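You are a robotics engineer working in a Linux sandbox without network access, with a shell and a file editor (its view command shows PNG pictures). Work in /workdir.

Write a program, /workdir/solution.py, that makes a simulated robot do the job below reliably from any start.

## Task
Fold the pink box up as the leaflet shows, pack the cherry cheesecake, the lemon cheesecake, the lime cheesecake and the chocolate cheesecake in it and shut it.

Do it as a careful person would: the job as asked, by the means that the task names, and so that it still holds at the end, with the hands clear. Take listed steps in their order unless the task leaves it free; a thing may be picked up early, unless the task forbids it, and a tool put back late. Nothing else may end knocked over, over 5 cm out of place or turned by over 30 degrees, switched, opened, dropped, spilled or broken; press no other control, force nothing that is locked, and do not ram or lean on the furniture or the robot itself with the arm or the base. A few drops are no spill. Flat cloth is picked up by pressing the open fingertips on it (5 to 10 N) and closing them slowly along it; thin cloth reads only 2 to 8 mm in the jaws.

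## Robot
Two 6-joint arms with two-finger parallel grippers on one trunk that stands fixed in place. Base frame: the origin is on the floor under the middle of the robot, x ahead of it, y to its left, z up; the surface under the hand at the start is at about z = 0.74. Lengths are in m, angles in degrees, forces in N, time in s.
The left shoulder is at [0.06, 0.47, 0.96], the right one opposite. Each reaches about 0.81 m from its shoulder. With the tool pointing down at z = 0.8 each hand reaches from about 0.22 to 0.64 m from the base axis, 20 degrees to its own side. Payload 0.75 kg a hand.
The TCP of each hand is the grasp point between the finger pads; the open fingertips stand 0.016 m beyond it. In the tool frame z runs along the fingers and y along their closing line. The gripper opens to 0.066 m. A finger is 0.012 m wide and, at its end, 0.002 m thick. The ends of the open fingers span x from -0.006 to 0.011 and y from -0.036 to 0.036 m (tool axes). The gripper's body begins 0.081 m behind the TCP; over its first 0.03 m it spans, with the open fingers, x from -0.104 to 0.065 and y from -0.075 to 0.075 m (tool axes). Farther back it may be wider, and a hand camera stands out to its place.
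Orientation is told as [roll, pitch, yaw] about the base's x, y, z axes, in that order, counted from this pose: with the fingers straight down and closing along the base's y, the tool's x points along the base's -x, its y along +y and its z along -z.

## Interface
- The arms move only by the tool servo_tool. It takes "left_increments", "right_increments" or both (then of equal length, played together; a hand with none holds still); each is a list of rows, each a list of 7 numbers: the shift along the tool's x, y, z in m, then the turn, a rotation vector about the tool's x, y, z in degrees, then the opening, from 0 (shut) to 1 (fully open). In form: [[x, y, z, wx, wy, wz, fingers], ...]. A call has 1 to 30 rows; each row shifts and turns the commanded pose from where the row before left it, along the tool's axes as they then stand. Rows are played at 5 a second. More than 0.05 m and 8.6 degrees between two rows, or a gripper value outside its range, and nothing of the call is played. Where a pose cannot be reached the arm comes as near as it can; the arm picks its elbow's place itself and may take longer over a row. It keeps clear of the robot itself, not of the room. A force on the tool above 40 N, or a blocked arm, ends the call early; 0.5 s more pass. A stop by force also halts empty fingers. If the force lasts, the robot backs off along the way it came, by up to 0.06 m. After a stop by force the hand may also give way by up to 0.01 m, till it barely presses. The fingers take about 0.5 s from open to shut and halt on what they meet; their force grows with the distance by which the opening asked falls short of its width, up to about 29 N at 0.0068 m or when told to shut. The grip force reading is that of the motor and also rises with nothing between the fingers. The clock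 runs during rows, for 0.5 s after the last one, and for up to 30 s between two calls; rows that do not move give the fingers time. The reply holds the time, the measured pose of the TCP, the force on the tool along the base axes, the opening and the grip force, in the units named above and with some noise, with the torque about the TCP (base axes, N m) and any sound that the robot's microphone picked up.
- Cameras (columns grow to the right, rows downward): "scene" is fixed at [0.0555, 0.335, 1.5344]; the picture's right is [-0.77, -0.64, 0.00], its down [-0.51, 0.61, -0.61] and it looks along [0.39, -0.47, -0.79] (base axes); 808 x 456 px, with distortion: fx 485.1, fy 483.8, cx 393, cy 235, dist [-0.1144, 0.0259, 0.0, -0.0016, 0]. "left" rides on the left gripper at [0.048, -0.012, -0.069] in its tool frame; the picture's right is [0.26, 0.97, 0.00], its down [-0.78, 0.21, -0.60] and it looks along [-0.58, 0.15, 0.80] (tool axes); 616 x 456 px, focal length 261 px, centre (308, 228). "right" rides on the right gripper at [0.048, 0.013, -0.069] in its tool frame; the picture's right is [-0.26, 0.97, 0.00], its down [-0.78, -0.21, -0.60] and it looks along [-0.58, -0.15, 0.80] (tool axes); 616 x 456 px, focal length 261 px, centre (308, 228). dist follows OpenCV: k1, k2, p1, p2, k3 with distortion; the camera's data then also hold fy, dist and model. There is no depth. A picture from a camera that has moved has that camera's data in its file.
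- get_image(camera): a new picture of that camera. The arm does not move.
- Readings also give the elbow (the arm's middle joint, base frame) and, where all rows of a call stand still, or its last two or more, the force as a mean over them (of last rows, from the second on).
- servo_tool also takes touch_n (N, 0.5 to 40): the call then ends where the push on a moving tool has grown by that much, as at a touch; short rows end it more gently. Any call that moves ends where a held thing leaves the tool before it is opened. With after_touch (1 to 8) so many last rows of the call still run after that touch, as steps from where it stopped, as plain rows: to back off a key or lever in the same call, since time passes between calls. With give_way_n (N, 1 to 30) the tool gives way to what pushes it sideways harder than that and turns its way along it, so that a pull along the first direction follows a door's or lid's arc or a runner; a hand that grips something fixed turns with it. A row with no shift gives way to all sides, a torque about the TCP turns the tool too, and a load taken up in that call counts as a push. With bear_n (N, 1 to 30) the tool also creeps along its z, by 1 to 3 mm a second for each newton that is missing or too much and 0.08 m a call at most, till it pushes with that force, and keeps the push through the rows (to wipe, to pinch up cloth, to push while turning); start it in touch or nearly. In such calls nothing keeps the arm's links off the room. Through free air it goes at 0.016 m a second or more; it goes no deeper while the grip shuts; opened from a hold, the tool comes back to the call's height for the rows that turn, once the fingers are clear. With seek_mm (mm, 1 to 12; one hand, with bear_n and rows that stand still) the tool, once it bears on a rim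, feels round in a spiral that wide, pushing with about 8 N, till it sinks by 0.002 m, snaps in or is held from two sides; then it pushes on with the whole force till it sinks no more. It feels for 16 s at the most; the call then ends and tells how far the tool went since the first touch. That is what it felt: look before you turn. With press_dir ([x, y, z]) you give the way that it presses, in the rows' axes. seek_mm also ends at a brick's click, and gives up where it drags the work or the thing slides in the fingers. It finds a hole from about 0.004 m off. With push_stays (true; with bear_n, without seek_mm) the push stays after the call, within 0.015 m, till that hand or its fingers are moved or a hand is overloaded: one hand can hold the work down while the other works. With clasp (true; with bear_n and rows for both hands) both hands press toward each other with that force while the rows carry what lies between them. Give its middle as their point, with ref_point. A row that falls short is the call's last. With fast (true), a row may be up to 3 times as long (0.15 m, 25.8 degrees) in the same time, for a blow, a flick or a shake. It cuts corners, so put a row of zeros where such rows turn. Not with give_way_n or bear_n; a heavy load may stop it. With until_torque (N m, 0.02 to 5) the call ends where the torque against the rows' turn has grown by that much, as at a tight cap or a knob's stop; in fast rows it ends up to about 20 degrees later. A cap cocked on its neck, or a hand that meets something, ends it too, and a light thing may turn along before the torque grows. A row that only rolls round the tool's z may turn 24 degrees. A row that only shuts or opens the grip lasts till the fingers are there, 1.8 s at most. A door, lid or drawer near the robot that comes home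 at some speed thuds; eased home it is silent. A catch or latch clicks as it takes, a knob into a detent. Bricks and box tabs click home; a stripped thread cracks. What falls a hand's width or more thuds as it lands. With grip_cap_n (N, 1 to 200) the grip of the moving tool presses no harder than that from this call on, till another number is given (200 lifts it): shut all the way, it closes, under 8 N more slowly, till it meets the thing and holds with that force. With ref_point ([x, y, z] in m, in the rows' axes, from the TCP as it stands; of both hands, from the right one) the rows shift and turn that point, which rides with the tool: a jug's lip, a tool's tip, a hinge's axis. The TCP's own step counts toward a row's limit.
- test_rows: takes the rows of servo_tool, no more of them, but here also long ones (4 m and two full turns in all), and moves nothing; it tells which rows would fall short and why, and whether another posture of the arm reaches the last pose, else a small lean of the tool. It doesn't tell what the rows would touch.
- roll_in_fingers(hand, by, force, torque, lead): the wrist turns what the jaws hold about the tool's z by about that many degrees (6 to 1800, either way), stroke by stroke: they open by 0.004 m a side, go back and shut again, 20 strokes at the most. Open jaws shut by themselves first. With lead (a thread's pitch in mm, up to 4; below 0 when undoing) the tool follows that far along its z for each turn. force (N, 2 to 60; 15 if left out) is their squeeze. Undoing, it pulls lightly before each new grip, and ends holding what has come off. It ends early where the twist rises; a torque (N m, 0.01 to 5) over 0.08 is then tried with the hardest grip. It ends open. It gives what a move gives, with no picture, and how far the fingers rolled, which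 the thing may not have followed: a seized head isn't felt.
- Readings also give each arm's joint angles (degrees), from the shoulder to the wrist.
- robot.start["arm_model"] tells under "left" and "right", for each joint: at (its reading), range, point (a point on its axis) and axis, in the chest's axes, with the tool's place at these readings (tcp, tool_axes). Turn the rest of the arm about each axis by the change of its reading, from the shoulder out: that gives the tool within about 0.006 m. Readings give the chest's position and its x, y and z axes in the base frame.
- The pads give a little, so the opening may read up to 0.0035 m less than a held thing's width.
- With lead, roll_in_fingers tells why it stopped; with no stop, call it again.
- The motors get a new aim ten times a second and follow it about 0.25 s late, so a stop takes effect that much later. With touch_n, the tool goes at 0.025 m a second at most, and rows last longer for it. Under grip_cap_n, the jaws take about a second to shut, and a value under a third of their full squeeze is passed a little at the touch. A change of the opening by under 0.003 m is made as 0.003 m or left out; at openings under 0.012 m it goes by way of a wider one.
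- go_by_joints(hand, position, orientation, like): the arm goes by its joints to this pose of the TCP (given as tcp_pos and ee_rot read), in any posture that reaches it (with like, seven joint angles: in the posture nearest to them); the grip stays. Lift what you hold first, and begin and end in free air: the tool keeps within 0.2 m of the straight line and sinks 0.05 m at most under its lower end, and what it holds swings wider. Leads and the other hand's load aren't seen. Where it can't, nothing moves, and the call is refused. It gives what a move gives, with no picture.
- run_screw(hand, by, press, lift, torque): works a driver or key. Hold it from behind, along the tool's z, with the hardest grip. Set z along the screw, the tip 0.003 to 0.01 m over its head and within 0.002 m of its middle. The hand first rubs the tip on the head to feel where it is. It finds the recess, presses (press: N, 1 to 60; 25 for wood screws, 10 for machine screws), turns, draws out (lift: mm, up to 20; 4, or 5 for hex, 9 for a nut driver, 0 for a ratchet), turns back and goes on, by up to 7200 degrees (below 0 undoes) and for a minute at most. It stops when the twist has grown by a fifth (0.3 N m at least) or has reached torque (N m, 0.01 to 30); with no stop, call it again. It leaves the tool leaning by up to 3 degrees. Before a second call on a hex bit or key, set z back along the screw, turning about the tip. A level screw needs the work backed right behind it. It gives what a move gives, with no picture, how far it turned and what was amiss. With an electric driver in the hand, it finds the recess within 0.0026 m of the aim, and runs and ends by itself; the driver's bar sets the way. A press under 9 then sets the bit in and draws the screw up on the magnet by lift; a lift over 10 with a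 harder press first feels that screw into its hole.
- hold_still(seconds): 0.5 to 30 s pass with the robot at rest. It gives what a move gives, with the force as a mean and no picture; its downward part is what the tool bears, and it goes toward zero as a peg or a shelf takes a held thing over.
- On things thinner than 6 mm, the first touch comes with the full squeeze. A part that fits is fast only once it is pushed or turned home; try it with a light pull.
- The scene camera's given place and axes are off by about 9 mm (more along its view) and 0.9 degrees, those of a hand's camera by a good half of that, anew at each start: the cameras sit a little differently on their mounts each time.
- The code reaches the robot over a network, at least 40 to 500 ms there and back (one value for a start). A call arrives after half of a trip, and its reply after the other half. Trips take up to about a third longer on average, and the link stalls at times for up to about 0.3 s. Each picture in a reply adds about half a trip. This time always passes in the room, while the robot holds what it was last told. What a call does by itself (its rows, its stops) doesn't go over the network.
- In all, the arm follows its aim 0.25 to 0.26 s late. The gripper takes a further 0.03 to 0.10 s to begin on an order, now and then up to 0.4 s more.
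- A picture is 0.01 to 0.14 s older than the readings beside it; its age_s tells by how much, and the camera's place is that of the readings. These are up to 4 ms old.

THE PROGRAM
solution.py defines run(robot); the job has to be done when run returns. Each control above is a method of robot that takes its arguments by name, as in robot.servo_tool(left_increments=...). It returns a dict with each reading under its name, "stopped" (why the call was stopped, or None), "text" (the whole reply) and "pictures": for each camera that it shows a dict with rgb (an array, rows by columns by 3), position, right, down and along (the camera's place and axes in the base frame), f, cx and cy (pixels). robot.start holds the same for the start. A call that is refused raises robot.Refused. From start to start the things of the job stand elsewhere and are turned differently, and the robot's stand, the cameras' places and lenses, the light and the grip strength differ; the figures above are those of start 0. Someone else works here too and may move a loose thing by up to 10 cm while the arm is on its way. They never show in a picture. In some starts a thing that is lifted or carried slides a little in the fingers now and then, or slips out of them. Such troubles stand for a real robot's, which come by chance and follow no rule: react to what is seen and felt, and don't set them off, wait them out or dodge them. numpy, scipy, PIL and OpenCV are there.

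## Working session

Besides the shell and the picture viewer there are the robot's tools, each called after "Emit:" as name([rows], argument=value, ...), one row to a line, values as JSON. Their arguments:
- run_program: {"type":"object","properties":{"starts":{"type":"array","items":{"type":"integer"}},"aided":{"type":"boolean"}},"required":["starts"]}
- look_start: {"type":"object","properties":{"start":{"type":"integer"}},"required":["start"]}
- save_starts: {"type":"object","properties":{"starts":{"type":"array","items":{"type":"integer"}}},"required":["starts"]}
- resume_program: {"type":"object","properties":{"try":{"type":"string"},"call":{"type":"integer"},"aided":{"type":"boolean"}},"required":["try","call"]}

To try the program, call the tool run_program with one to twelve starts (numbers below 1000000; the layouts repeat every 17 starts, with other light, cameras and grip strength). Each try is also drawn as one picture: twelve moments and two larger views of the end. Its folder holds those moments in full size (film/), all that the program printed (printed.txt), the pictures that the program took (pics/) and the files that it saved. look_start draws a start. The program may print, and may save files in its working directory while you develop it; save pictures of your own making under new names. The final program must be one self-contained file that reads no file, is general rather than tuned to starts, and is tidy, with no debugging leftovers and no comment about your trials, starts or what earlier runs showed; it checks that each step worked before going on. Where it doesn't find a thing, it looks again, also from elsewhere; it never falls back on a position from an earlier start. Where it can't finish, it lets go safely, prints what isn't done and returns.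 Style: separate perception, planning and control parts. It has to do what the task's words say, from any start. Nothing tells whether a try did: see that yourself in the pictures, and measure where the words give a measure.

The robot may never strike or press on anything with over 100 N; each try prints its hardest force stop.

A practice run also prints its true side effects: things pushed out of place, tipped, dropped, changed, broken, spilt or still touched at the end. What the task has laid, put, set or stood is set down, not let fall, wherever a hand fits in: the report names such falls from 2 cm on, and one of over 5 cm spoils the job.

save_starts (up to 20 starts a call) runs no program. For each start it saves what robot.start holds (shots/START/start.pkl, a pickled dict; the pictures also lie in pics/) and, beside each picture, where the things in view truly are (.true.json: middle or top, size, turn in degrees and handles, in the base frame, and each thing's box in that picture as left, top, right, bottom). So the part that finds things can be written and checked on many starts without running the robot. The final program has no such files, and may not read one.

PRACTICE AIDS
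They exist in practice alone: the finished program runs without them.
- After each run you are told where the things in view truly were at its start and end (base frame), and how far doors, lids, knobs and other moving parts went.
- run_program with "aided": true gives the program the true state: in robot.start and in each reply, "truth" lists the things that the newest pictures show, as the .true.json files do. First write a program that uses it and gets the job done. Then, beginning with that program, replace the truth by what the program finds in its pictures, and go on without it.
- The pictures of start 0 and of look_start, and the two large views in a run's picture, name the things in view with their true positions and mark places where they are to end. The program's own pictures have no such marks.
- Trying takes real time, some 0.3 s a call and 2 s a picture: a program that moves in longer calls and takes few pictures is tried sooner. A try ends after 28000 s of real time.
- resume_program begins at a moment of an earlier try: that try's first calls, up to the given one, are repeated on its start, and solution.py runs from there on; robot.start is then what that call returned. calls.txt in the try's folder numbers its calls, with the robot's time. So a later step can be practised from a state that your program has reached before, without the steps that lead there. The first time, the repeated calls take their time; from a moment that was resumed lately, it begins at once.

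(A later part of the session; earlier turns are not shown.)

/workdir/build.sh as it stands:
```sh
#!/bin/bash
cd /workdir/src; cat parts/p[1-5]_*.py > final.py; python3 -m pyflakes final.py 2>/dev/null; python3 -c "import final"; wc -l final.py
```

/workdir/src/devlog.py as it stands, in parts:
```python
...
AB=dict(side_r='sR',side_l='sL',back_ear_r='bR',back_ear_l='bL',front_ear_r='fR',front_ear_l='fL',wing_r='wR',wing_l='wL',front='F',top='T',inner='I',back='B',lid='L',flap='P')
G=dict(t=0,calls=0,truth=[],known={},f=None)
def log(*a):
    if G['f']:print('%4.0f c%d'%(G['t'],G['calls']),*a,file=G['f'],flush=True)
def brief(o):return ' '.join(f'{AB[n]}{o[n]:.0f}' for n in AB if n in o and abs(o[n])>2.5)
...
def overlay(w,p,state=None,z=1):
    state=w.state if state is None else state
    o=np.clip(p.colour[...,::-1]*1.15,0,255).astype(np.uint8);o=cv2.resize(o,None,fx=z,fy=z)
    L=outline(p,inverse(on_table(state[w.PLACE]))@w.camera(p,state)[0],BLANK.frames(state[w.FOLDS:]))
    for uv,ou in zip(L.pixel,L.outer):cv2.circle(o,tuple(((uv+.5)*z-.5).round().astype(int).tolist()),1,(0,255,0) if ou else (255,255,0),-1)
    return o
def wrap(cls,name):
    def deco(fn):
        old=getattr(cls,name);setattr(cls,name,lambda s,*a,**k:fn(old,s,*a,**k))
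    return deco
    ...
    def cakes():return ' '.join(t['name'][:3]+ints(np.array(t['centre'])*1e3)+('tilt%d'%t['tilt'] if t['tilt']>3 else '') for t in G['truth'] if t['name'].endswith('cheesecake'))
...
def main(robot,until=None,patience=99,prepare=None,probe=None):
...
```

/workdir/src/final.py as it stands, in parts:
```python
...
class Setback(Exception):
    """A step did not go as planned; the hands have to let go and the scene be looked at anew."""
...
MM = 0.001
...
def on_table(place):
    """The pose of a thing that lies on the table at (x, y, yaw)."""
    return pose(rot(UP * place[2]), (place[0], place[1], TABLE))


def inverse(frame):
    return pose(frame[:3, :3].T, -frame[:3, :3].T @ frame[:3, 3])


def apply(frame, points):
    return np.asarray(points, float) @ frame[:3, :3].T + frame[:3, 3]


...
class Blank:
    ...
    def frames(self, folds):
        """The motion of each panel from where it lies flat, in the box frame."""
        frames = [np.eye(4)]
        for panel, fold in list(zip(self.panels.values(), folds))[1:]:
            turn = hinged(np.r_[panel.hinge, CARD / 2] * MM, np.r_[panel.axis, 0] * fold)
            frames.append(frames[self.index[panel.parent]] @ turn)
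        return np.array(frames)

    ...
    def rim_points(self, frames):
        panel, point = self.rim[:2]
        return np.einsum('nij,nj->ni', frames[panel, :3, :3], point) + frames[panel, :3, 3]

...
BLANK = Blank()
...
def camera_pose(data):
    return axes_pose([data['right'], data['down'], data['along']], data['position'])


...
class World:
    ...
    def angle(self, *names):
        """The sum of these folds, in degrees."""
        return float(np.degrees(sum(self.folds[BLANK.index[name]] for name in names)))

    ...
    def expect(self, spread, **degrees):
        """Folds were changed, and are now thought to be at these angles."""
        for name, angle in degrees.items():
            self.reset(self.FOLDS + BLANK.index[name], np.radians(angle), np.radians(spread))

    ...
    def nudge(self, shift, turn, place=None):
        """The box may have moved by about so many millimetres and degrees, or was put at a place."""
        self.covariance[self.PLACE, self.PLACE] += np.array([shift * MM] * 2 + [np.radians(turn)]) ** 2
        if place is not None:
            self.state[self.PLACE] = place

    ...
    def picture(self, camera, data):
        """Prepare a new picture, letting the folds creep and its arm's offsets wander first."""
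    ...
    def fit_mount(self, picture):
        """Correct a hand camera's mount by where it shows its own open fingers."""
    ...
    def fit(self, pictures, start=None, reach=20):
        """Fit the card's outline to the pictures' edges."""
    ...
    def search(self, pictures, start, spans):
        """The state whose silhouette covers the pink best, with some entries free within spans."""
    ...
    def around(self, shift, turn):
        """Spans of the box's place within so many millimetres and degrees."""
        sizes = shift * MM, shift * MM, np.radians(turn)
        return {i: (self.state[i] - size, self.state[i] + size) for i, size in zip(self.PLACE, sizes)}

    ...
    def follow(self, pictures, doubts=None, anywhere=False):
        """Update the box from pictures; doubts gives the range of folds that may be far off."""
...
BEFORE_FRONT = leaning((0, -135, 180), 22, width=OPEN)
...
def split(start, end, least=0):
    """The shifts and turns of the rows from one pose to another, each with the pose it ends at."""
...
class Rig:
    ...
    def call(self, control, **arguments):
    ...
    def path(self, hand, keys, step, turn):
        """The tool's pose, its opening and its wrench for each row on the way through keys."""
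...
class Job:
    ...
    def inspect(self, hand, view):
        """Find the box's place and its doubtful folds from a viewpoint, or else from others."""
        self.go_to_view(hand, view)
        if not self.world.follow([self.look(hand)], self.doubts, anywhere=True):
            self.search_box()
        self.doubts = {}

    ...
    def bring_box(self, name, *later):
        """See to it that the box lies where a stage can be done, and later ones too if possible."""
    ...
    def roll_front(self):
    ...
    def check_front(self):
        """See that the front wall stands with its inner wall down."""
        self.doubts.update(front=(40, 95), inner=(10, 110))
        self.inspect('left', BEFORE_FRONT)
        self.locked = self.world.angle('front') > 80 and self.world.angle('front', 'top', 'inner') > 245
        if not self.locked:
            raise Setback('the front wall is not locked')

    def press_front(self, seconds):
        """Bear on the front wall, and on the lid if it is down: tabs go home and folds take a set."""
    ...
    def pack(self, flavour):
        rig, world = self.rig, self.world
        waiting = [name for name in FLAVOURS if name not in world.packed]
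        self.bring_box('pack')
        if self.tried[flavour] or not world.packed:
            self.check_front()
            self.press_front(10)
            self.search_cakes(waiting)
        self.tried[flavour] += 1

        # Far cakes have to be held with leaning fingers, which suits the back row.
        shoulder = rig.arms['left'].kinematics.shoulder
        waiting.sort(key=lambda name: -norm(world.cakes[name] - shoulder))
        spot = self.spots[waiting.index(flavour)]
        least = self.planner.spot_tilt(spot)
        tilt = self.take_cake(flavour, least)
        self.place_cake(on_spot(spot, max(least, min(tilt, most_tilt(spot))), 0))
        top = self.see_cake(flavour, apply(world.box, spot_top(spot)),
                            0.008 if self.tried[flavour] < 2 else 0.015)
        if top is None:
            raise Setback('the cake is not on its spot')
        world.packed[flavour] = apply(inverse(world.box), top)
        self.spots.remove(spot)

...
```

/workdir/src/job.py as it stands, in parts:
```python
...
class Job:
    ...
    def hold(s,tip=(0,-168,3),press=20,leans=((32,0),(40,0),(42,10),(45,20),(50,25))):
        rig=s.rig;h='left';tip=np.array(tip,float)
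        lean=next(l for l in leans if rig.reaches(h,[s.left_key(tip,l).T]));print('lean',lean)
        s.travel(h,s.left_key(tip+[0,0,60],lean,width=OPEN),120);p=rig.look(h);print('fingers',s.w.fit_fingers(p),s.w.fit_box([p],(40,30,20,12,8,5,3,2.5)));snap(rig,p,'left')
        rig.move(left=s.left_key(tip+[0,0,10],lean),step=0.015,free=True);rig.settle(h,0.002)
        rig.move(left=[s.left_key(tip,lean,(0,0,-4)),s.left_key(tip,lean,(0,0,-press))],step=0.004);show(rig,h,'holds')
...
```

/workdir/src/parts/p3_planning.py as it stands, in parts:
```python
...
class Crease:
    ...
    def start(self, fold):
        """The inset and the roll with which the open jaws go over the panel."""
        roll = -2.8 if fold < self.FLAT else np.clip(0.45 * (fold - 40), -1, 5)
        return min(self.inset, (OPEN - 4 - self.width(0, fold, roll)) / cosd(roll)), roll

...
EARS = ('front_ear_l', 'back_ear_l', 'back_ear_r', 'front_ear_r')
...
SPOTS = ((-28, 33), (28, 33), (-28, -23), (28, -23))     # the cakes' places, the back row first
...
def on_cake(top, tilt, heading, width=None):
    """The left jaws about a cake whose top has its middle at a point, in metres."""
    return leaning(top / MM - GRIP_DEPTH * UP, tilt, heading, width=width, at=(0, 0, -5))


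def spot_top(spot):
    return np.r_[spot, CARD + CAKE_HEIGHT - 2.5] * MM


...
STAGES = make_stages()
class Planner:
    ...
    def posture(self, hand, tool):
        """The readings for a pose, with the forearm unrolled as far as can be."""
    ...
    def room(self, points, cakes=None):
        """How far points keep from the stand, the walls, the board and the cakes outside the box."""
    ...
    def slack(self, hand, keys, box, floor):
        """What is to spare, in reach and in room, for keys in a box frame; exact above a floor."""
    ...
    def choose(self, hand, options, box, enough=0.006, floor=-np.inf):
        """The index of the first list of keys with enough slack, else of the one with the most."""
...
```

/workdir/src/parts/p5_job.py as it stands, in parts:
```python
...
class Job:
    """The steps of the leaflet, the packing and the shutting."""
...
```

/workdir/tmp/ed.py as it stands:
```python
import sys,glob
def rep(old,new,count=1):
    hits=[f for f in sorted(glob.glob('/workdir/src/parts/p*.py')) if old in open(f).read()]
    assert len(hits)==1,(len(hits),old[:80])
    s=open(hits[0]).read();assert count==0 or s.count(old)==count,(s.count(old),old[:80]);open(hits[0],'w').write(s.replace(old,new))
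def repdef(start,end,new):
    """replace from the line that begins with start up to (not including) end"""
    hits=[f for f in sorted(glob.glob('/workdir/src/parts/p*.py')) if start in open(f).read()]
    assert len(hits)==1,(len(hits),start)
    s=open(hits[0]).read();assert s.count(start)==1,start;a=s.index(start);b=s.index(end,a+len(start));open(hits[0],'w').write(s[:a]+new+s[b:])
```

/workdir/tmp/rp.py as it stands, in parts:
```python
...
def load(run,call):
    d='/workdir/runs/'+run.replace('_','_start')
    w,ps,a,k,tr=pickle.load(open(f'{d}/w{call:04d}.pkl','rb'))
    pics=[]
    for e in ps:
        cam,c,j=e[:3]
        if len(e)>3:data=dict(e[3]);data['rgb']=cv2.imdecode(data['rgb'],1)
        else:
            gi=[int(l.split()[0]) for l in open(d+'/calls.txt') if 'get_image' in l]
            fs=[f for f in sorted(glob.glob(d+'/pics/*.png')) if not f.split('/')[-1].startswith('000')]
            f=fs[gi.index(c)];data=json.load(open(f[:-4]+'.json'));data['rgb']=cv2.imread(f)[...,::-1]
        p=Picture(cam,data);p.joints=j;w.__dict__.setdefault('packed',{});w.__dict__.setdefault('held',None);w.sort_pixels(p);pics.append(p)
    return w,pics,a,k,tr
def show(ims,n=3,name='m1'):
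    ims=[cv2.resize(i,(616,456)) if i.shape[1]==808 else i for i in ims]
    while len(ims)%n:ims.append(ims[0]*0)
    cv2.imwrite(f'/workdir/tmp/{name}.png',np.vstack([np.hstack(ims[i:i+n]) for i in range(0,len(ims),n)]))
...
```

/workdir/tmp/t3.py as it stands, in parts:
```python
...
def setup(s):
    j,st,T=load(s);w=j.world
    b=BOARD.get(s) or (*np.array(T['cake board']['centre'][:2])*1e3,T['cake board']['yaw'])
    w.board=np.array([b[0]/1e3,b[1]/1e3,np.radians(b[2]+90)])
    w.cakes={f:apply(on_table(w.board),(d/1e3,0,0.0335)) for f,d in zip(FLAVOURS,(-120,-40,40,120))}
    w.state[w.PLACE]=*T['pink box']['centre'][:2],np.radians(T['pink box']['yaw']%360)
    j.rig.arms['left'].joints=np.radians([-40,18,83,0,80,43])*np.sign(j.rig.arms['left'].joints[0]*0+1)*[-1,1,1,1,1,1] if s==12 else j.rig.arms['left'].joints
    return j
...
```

```bash
cd /workdir/tmp; cat off1.py | head -30; cat > q12.py <<'EOF'
from t3 import *
j=setup(10);w=j.world;P=j.planner;w.state[w.FOLDS:]=STAGES['pack'].folds
for pl in((295,-131,183),(295,-131,190),(310,-131,190),(295,-119,190),(280,-131,190),(295,-119,197)):
    p=np.array(pl)*[MM,MM,np.pi/180]
    rim=BLANK.rim_points(BLANK.frames(w.folds))[::3]
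    print(pl,'room %.0f'%(1e3*(P.room(apply(on_table(p),rim))-.004)),[round(1e3*P.choose(h,o,on_table(p),1)[1]) for h,o in STAGES['pack'].needs],
      [[round(1e3*P.slack('left',[on_cake(spot_top(s),31,90-np.sign(s[0])*sw,52)],on_table(p),-1)) for sw in(0,8,15)] for s in SPOTS[:2]])
EOF
python3 q12.py; grep station ../runs/062_start27/out.txt | tail -3
```

```text
import sys,pickle,json,glob,time;sys.path.insert(0,'/workdir/src')
from final import *
np.set_printoptions(precision=1,suppress=True,linewidth=200)
class Fake:
    class Refused(Exception):pass
    def __init__(s,st):s.start=st
def truth(s):
    T={}
    for f in glob.glob(f'/workdir/shots/{s}/pics/*.true.json'):
        d=json.load(open(f))
        for t in (d if isinstance(d,list) else d.get('things',d)):T[t['name']]=t
    return T
def load(s):
    st=pickle.load(open(f'/workdir/shots/{s}/start.pkl','rb'));return Job(Fake(st)),st,truth(s)
if __name__=='__main__':
  for s in range(17):
    j,st,T=load(s);w=j.world;t0=time.time()
    P=[w.picture(c,st['pictures'][c]) for c in('right','scene','left')]
    m=w.fit_mount(P[0]),w.fit_mount(P[2]);ok=w.find_blank(P[:2]);f=w.fit(P[:2]);t1=time.time()-t0
    al=w.align(P[2]);f2=w.fit(P[2:])
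    b=find_board([(p,w.camera(p)[0]) for p in P[1:]])
    print(s,m,ok,(w.place*[1e3,1e3,57.3])[:3],T['pink box']['centre'][:2],round(T['pink box']['yaw']%360),f.matched,f.edges,round(f.stray,3),'%.1fs'%t1,al,f2.matched,f2.edges,None if b is None else b*[1e3,1e3,57.3])
(295, -131, 183) room 2 [1, 1, 18, 6, 11, 15, -1] [[-7, -2, 1], [6, 8, 1]]
(295, -131, 190) room 6 [4, 4, 25, 2, -6, 18, 3] [[0, 3, 4], [2, 9, 4]]
(310, -131, 190) room 8 [-3, -3, 19, 11, -1, 12, 3] [[-8, -4, -3], [8, 3, -3]]
(295, -119, 190) room -5 [14, 15, 26, 2, -5, 29, 15] [[11, 14, 14], [2, 12, 15]]
(280, -131, 190) room -5 [9, 4, 30, 2, -11, 24, 3] [[7, 9, 9], [-12, -3, 4]]
(295, -119, 197) room -6 [16, 16, 26, 2, -31, 30, 26] [[16, 17, 16], [0, 8, 16]]
1212 c446   station ('pack',) [325 -119 190] -5 3.3s
1248 c465   station ('pack',) [325 -119 190] -5 2.9s
1281 c481   station ('pack',) [325 -119 190] -5 2.6s
```

```bash
cd /workdir/tmp; ls ../runs/063_start114/pics/*.png | sed 's/.*\///' | tr '\n' ' ' | cut -c760-1300; cat > q13.py <<'EOF'
from rp import *
def pic(d,n):
    f=glob.glob(f'{d}/pics/{n:03d}_left.png')[0];data=json.load(open(f[:-4]+'.json'));data['rgb']=cv2.imread(f)[...,::-1].copy();return data
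ims=[]
for run,lay,place,ns in (('063_111',9,(320,-87,183),((425,dict(back=89,lid=67)),(441,dict(back=60,lid=40)))),):
    d='/workdir/runs/'+run.replace('_','_start')
    st=pickle.load(open(f'/workdir/shots/{run[4:]}/start.pkl','rb'))
    for n,lid in ns:
      for doubts in (dict(front=(40,95)),dict(front=(40,95),inner=(10,110))):
        class Fake:start=st
        job=Job(Fake);w=job.world;P=job.planner
        w.fit_mount(w.picture('left',st['pictures']['left']))
        w.nudge(5,2,np.array(place)*[MM,MM,np.pi/180]);w.expect(1,side_l=89,side_r=89,**dict.fromkeys(EARS,90),front=90,wing_l=93,wing_r=93,flap=55);w.expect(3,top=77,inner=102,**lid)
        arm=w.arms['left'];data=pic(d,n);tool=camera_pose(data)@inverse(arm.mount);arm.joints=P.posture('left',tool)
        p=w.picture('left',data)
        g=w.search([p],w.state,{**w.around(30,8),w.FOLDS+BLANK.index['front']:np.radians((40,95))})[0];f=w.fit([p],g,30)
        keep=w.state[w.FOLDS:].copy();w.state[:w.FOLDS]=f.state[:w.FOLDS]
        ok=w.follow([p],{**doubts,**(dict(back=(0,95),lid=(0,95)) if n==441 else {})},anywhere=True);f=w.fit([p])
        print(n,ok,f.matched,f.edges,round(f.stray,3),brief({k:w.angle(k) for k in AB}));ims.append(overlay(w,p))
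show(ims,2)
EOF
ls ../shots | tr '\n' ' '
```

```text
ng 314_left.png 330_right.png 332_right.png 336_left.png 360_left.png 362_right.png 364_left.png 366_left.png 379_right.png 381_left.png 383_left.png 390_left.png 392_left.png 397_right.png 407_right.png 409_right.png 419_right.png 421_right.png 428_right.png 431_left.png 433_left.png 439_left.png 441_left.png 443_left.png 445_left.png 450_left.png 456_left.png 458_left.png 462_left.png 467_left.png 472_left.png 474_left.png 477_left.png 482_left.png 487_left.png 490_left.png 493_left.png 498_left.png 503_left.png 506_right.png 512_lef
0 1 10 11 12 13 14 15 16 2 3 4 5 6 7 8 9 
```

Emit:
save_starts(starts=[111,114])

```text
shots/111: start.pkl, pics/000_scene.true.json, pics/000_right.true.json, pics/000_left.true.json
shots/114: start.pkl, pics/000_scene.true.json, pics/000_right.true.json, pics/000_left.true.json
```

```bash
cd /workdir/tmp; python3 q13.py
```

```text
425 True 105 144 0.0 sR88 sL88 bR90 bL90 fR90 fL90 wR93 wL93 F48 T73 I98 B92 L68 P55
425 True 121 128 0.0 sR87 sL87 bR90 bL90 fR90 fL90 wR93 wL93 F51 T68 I55 B90 L68 P53
441 False 174 265 0.099 sR89 sL89 bR90 bL90 fR90 fL90 wR93 wL93 F90 T77 I102 B60 L40 P55
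441 False 174 265 0.099 sR89 sL89 bR90 bL90 fR90 fL90 wR93 wL93 F90 T77 I102 B60 L40 P55
```

View /workdir/tmp/m1.png

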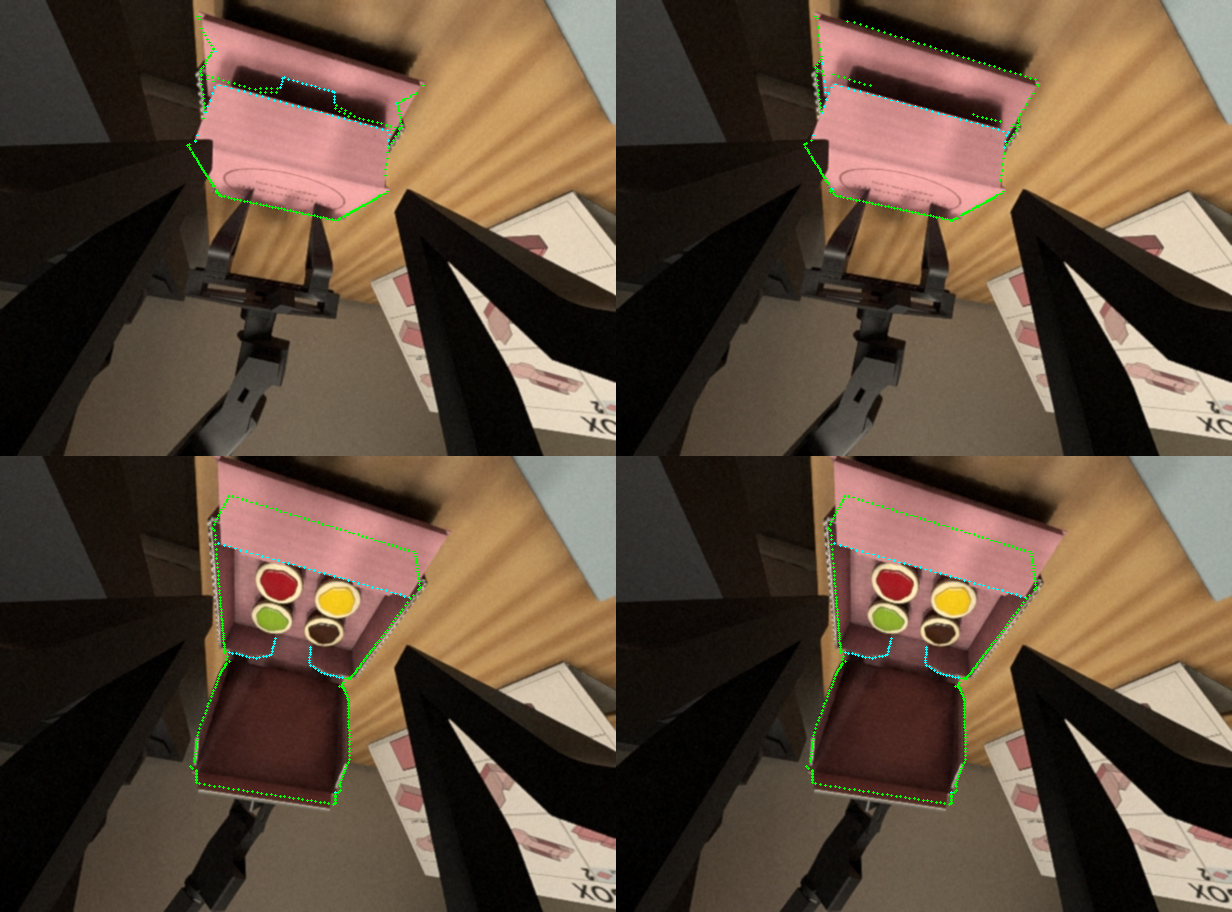

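```bash
cd /workdir/tmp; sed -i 's/for doubts in (dict(front=(40,95)),dict(front=(40,95),inner=(10,110)))/for doubts in (dict(front=(20,95)),dict(front=(20,95),inner=(10,110)))/; s/        arm=w.arms\[.left.\];data/        w.packed={f:spot_top(s) for f,s in zip(FLAVOURS,((31,36),(-30,36),(32,-24),(-30,-24)))};arm=w.arms["left"];data/' q13.py; echo 'ev=np.clip(p.evidence*127+127,0,255).astype(np.uint8);ims[0]=cv2.cvtColor(cv2.resize(ev,(616,456)),8);show(ims,2)' >> q13.py; python3 q13.py
```

```text
425 True 107 146 0.0 sR88 sL88 bR90 bL90 fR90 fL90 wR93 wL93 F49 T73 I98 B92 L68 P55
425 True 105 138 0.003 sR88 sL88 bR90 bL90 fR90 fL90 wR93 wL93 F46 T76 I57 B90 L69 P55
441 True 199 299 0.024 sR88 sL89 bR90 bL90 fR90 fL90 wR94 wL91 F51 T77 I102 B44 L49 P55
441 True 197 248 0.023 sR88 sL89 bR90 bL90 fR90 fL90 wR94 wL92 F53 T76 I53 B45 L49 P55
```

View /workdir/tmp/m1.png

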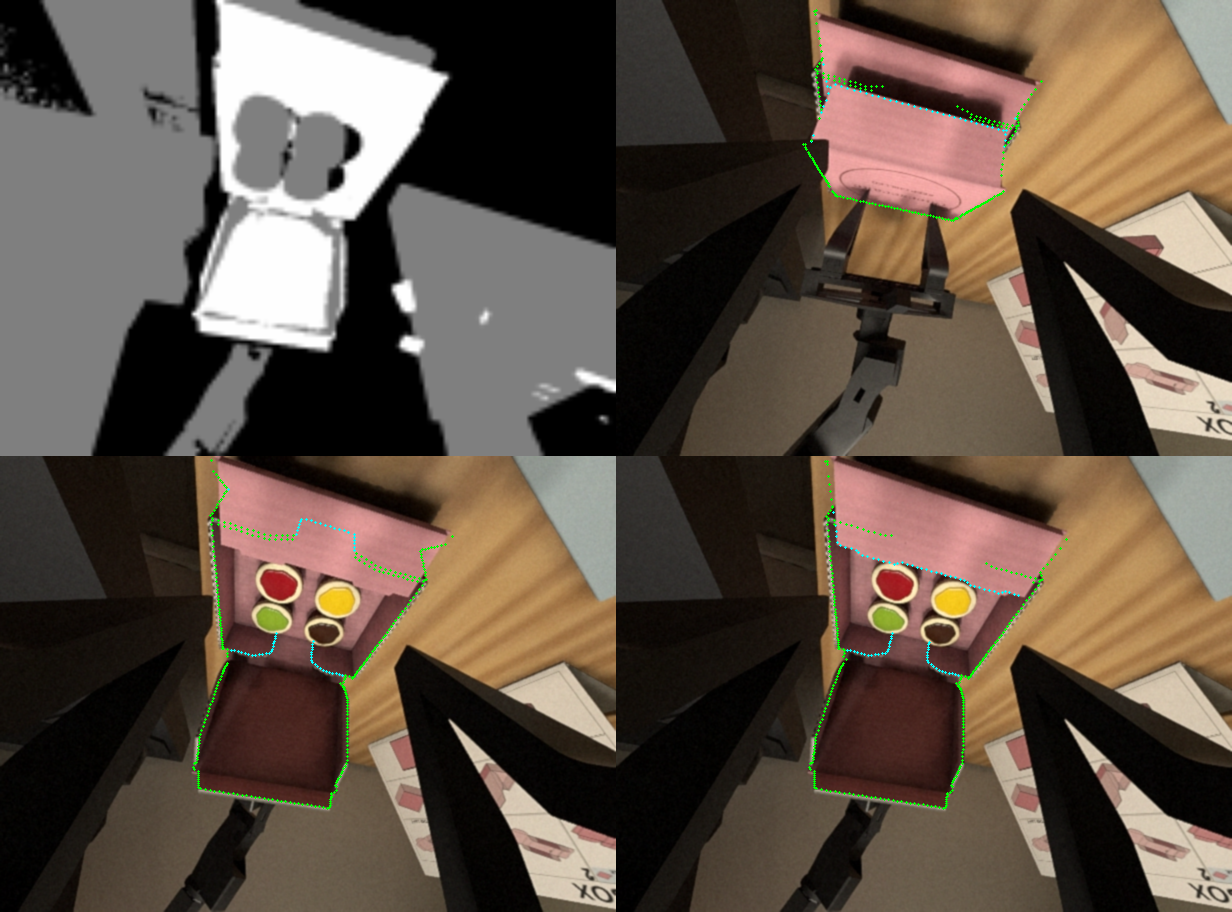

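```bash
cd /workdir/tmp; cat > e64b.py <<'EOF'
from ed import *
rep('''        """See that the front wall stands with its inner wall down."""
        self.doubts.update(front=(40, 95), inner=(10, 110))
        self.inspect('left', BEFORE_FRONT)
        self.locked = self.world.angle('front') > 80 and self.world.angle('front', 'top', 'inner') > 245
        if not self.locked:
''','''        """See that the front wall stands, as it only does while its tabs hold."""
        self.doubts['front'] = 30, 95
        self.inspect('left', BEFORE_FRONT)
        self.locked = self.world.angle('front') > 78
        if not self.locked:
            self.world.expect(15, top=60, inner=60)
''')
rep('''        self.bring_box('pack')
        if self.tried[flavour] or not world.packed:
            self.check_front()
            self.press_front(10)
''','''        if not self.locked and not world.packed:
            self.roll_front()
        self.bring_box('pack')
        self.check_front()
        if self.tried[flavour] or not world.packed:
            self.press_front(10)
''')
EOF
python3 e64b.py; cd ..; ./build.sh; cat > src/faults.py <<'EOF'
"""fault injection for practice"""
import numpy as np
from final import *
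import devlog
from devlog import log,wrap,G
def once(cls,name,fn,nth=1):
    n=[0]
    @wrap(cls,name)
    def _(old,s,*a,**k):
        n[0]+=1
        return fn(old,s,*a,**k) if n[0]==nth else old(s,*a,**k)
def tuck_early(job):
    def f(old,s):
        s.doubts.update(back=(0,95),lid=(0,95),flap=(0,110));raise Setback('FAKE before tuck')
    once(Job,'tuck',f)
def tuck_mid(job):
    done=[]
    @wrap(Rig,'move')
    def _(old,s,*a,**k):
        old(s,*a,**k)
        if not done and k.get('step')==5 and k.get('rest')==3 and 'left' in k and 'right' in k:done.append(1);raise Setback('FAKE mid tuck')
def drop_cake(job,nth=2):
    def f(old,s,*a):
        r=old(s,*a);log('FAKE drop')
        s.rig.call('servo_tool',left_increments=[[0]*6+[.9]]*4);s.rig.call('servo_tool',left_increments=[[0]*6+[0]]*4);return r
    once(Job,'take_cake',f,nth)
def shifts(job,seed=0,every=45):
    rng=np.random.default_rng(seed);nxt=[rng.integers(20,every)+20]
    @wrap(Rig,'travel')
    def _(old,s,hand,key,frame=None,lowest=0):
        w=s.world
        if G['calls']>nxt[0] and frame is not None and not job.pins and w.held is None and not any(a.holding for a in s.arms.values()) and w.angle('back','lid')<100:
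            nxt[0]=G['calls']+every+rng.integers(0,30);a=rng.uniform(0,6.28);d=rng.uniform(.03,.09)
            w.state[w.PLACE]+=[d*np.cos(a),d*np.sin(a),rng.uniform(-.25,.25)];log('FAKE shift %.0f mm at %.0f deg'%(d*1e3,a*57.3));frame=w.box
        return old(s,hand,key,frame,lowest)
def cake_shifts(job,seed=0):
    rng=np.random.default_rng(seed);seen=set()
    @wrap(Job,'take_cake')
    def _(old,s,fl,*a):
        if fl not in seen and fl in('cherry','lime'):
            seen.add(fl);an=rng.uniform(1.6,4.7);s.world.cakes[fl]=s.world.cakes[fl]+rng.uniform(.04,.07)*np.array([np.cos(an),np.sin(an),0]);log('FAKE cake shift')
        return old(s,fl,*a)
EOF
cat > solution.py <<'EOF'
import sys,os;sys.path.insert(0,'/workdir/src')
import devlog,faults
def run(robot):
    n=int(os.getcwd().split('start')[-1])
    def prepare(job):
        if n==111:faults.tuck_early(job)
        if n==114:faults.tuck_mid(job)
        if n==44:faults.drop_cake(job)
        if n==35:faults.shifts(job,1);faults.cake_shifts(job,1)
        if n==38:faults.shifts(job,2)
        if n==41:faults.cake_shifts(job,3);faults.drop_cake(job,5)
    devlog.main(robot,patience=14,prepare=prepare,probe='press_front|set_down|grip_front')
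EOF
```

```text
2644 final.py
```

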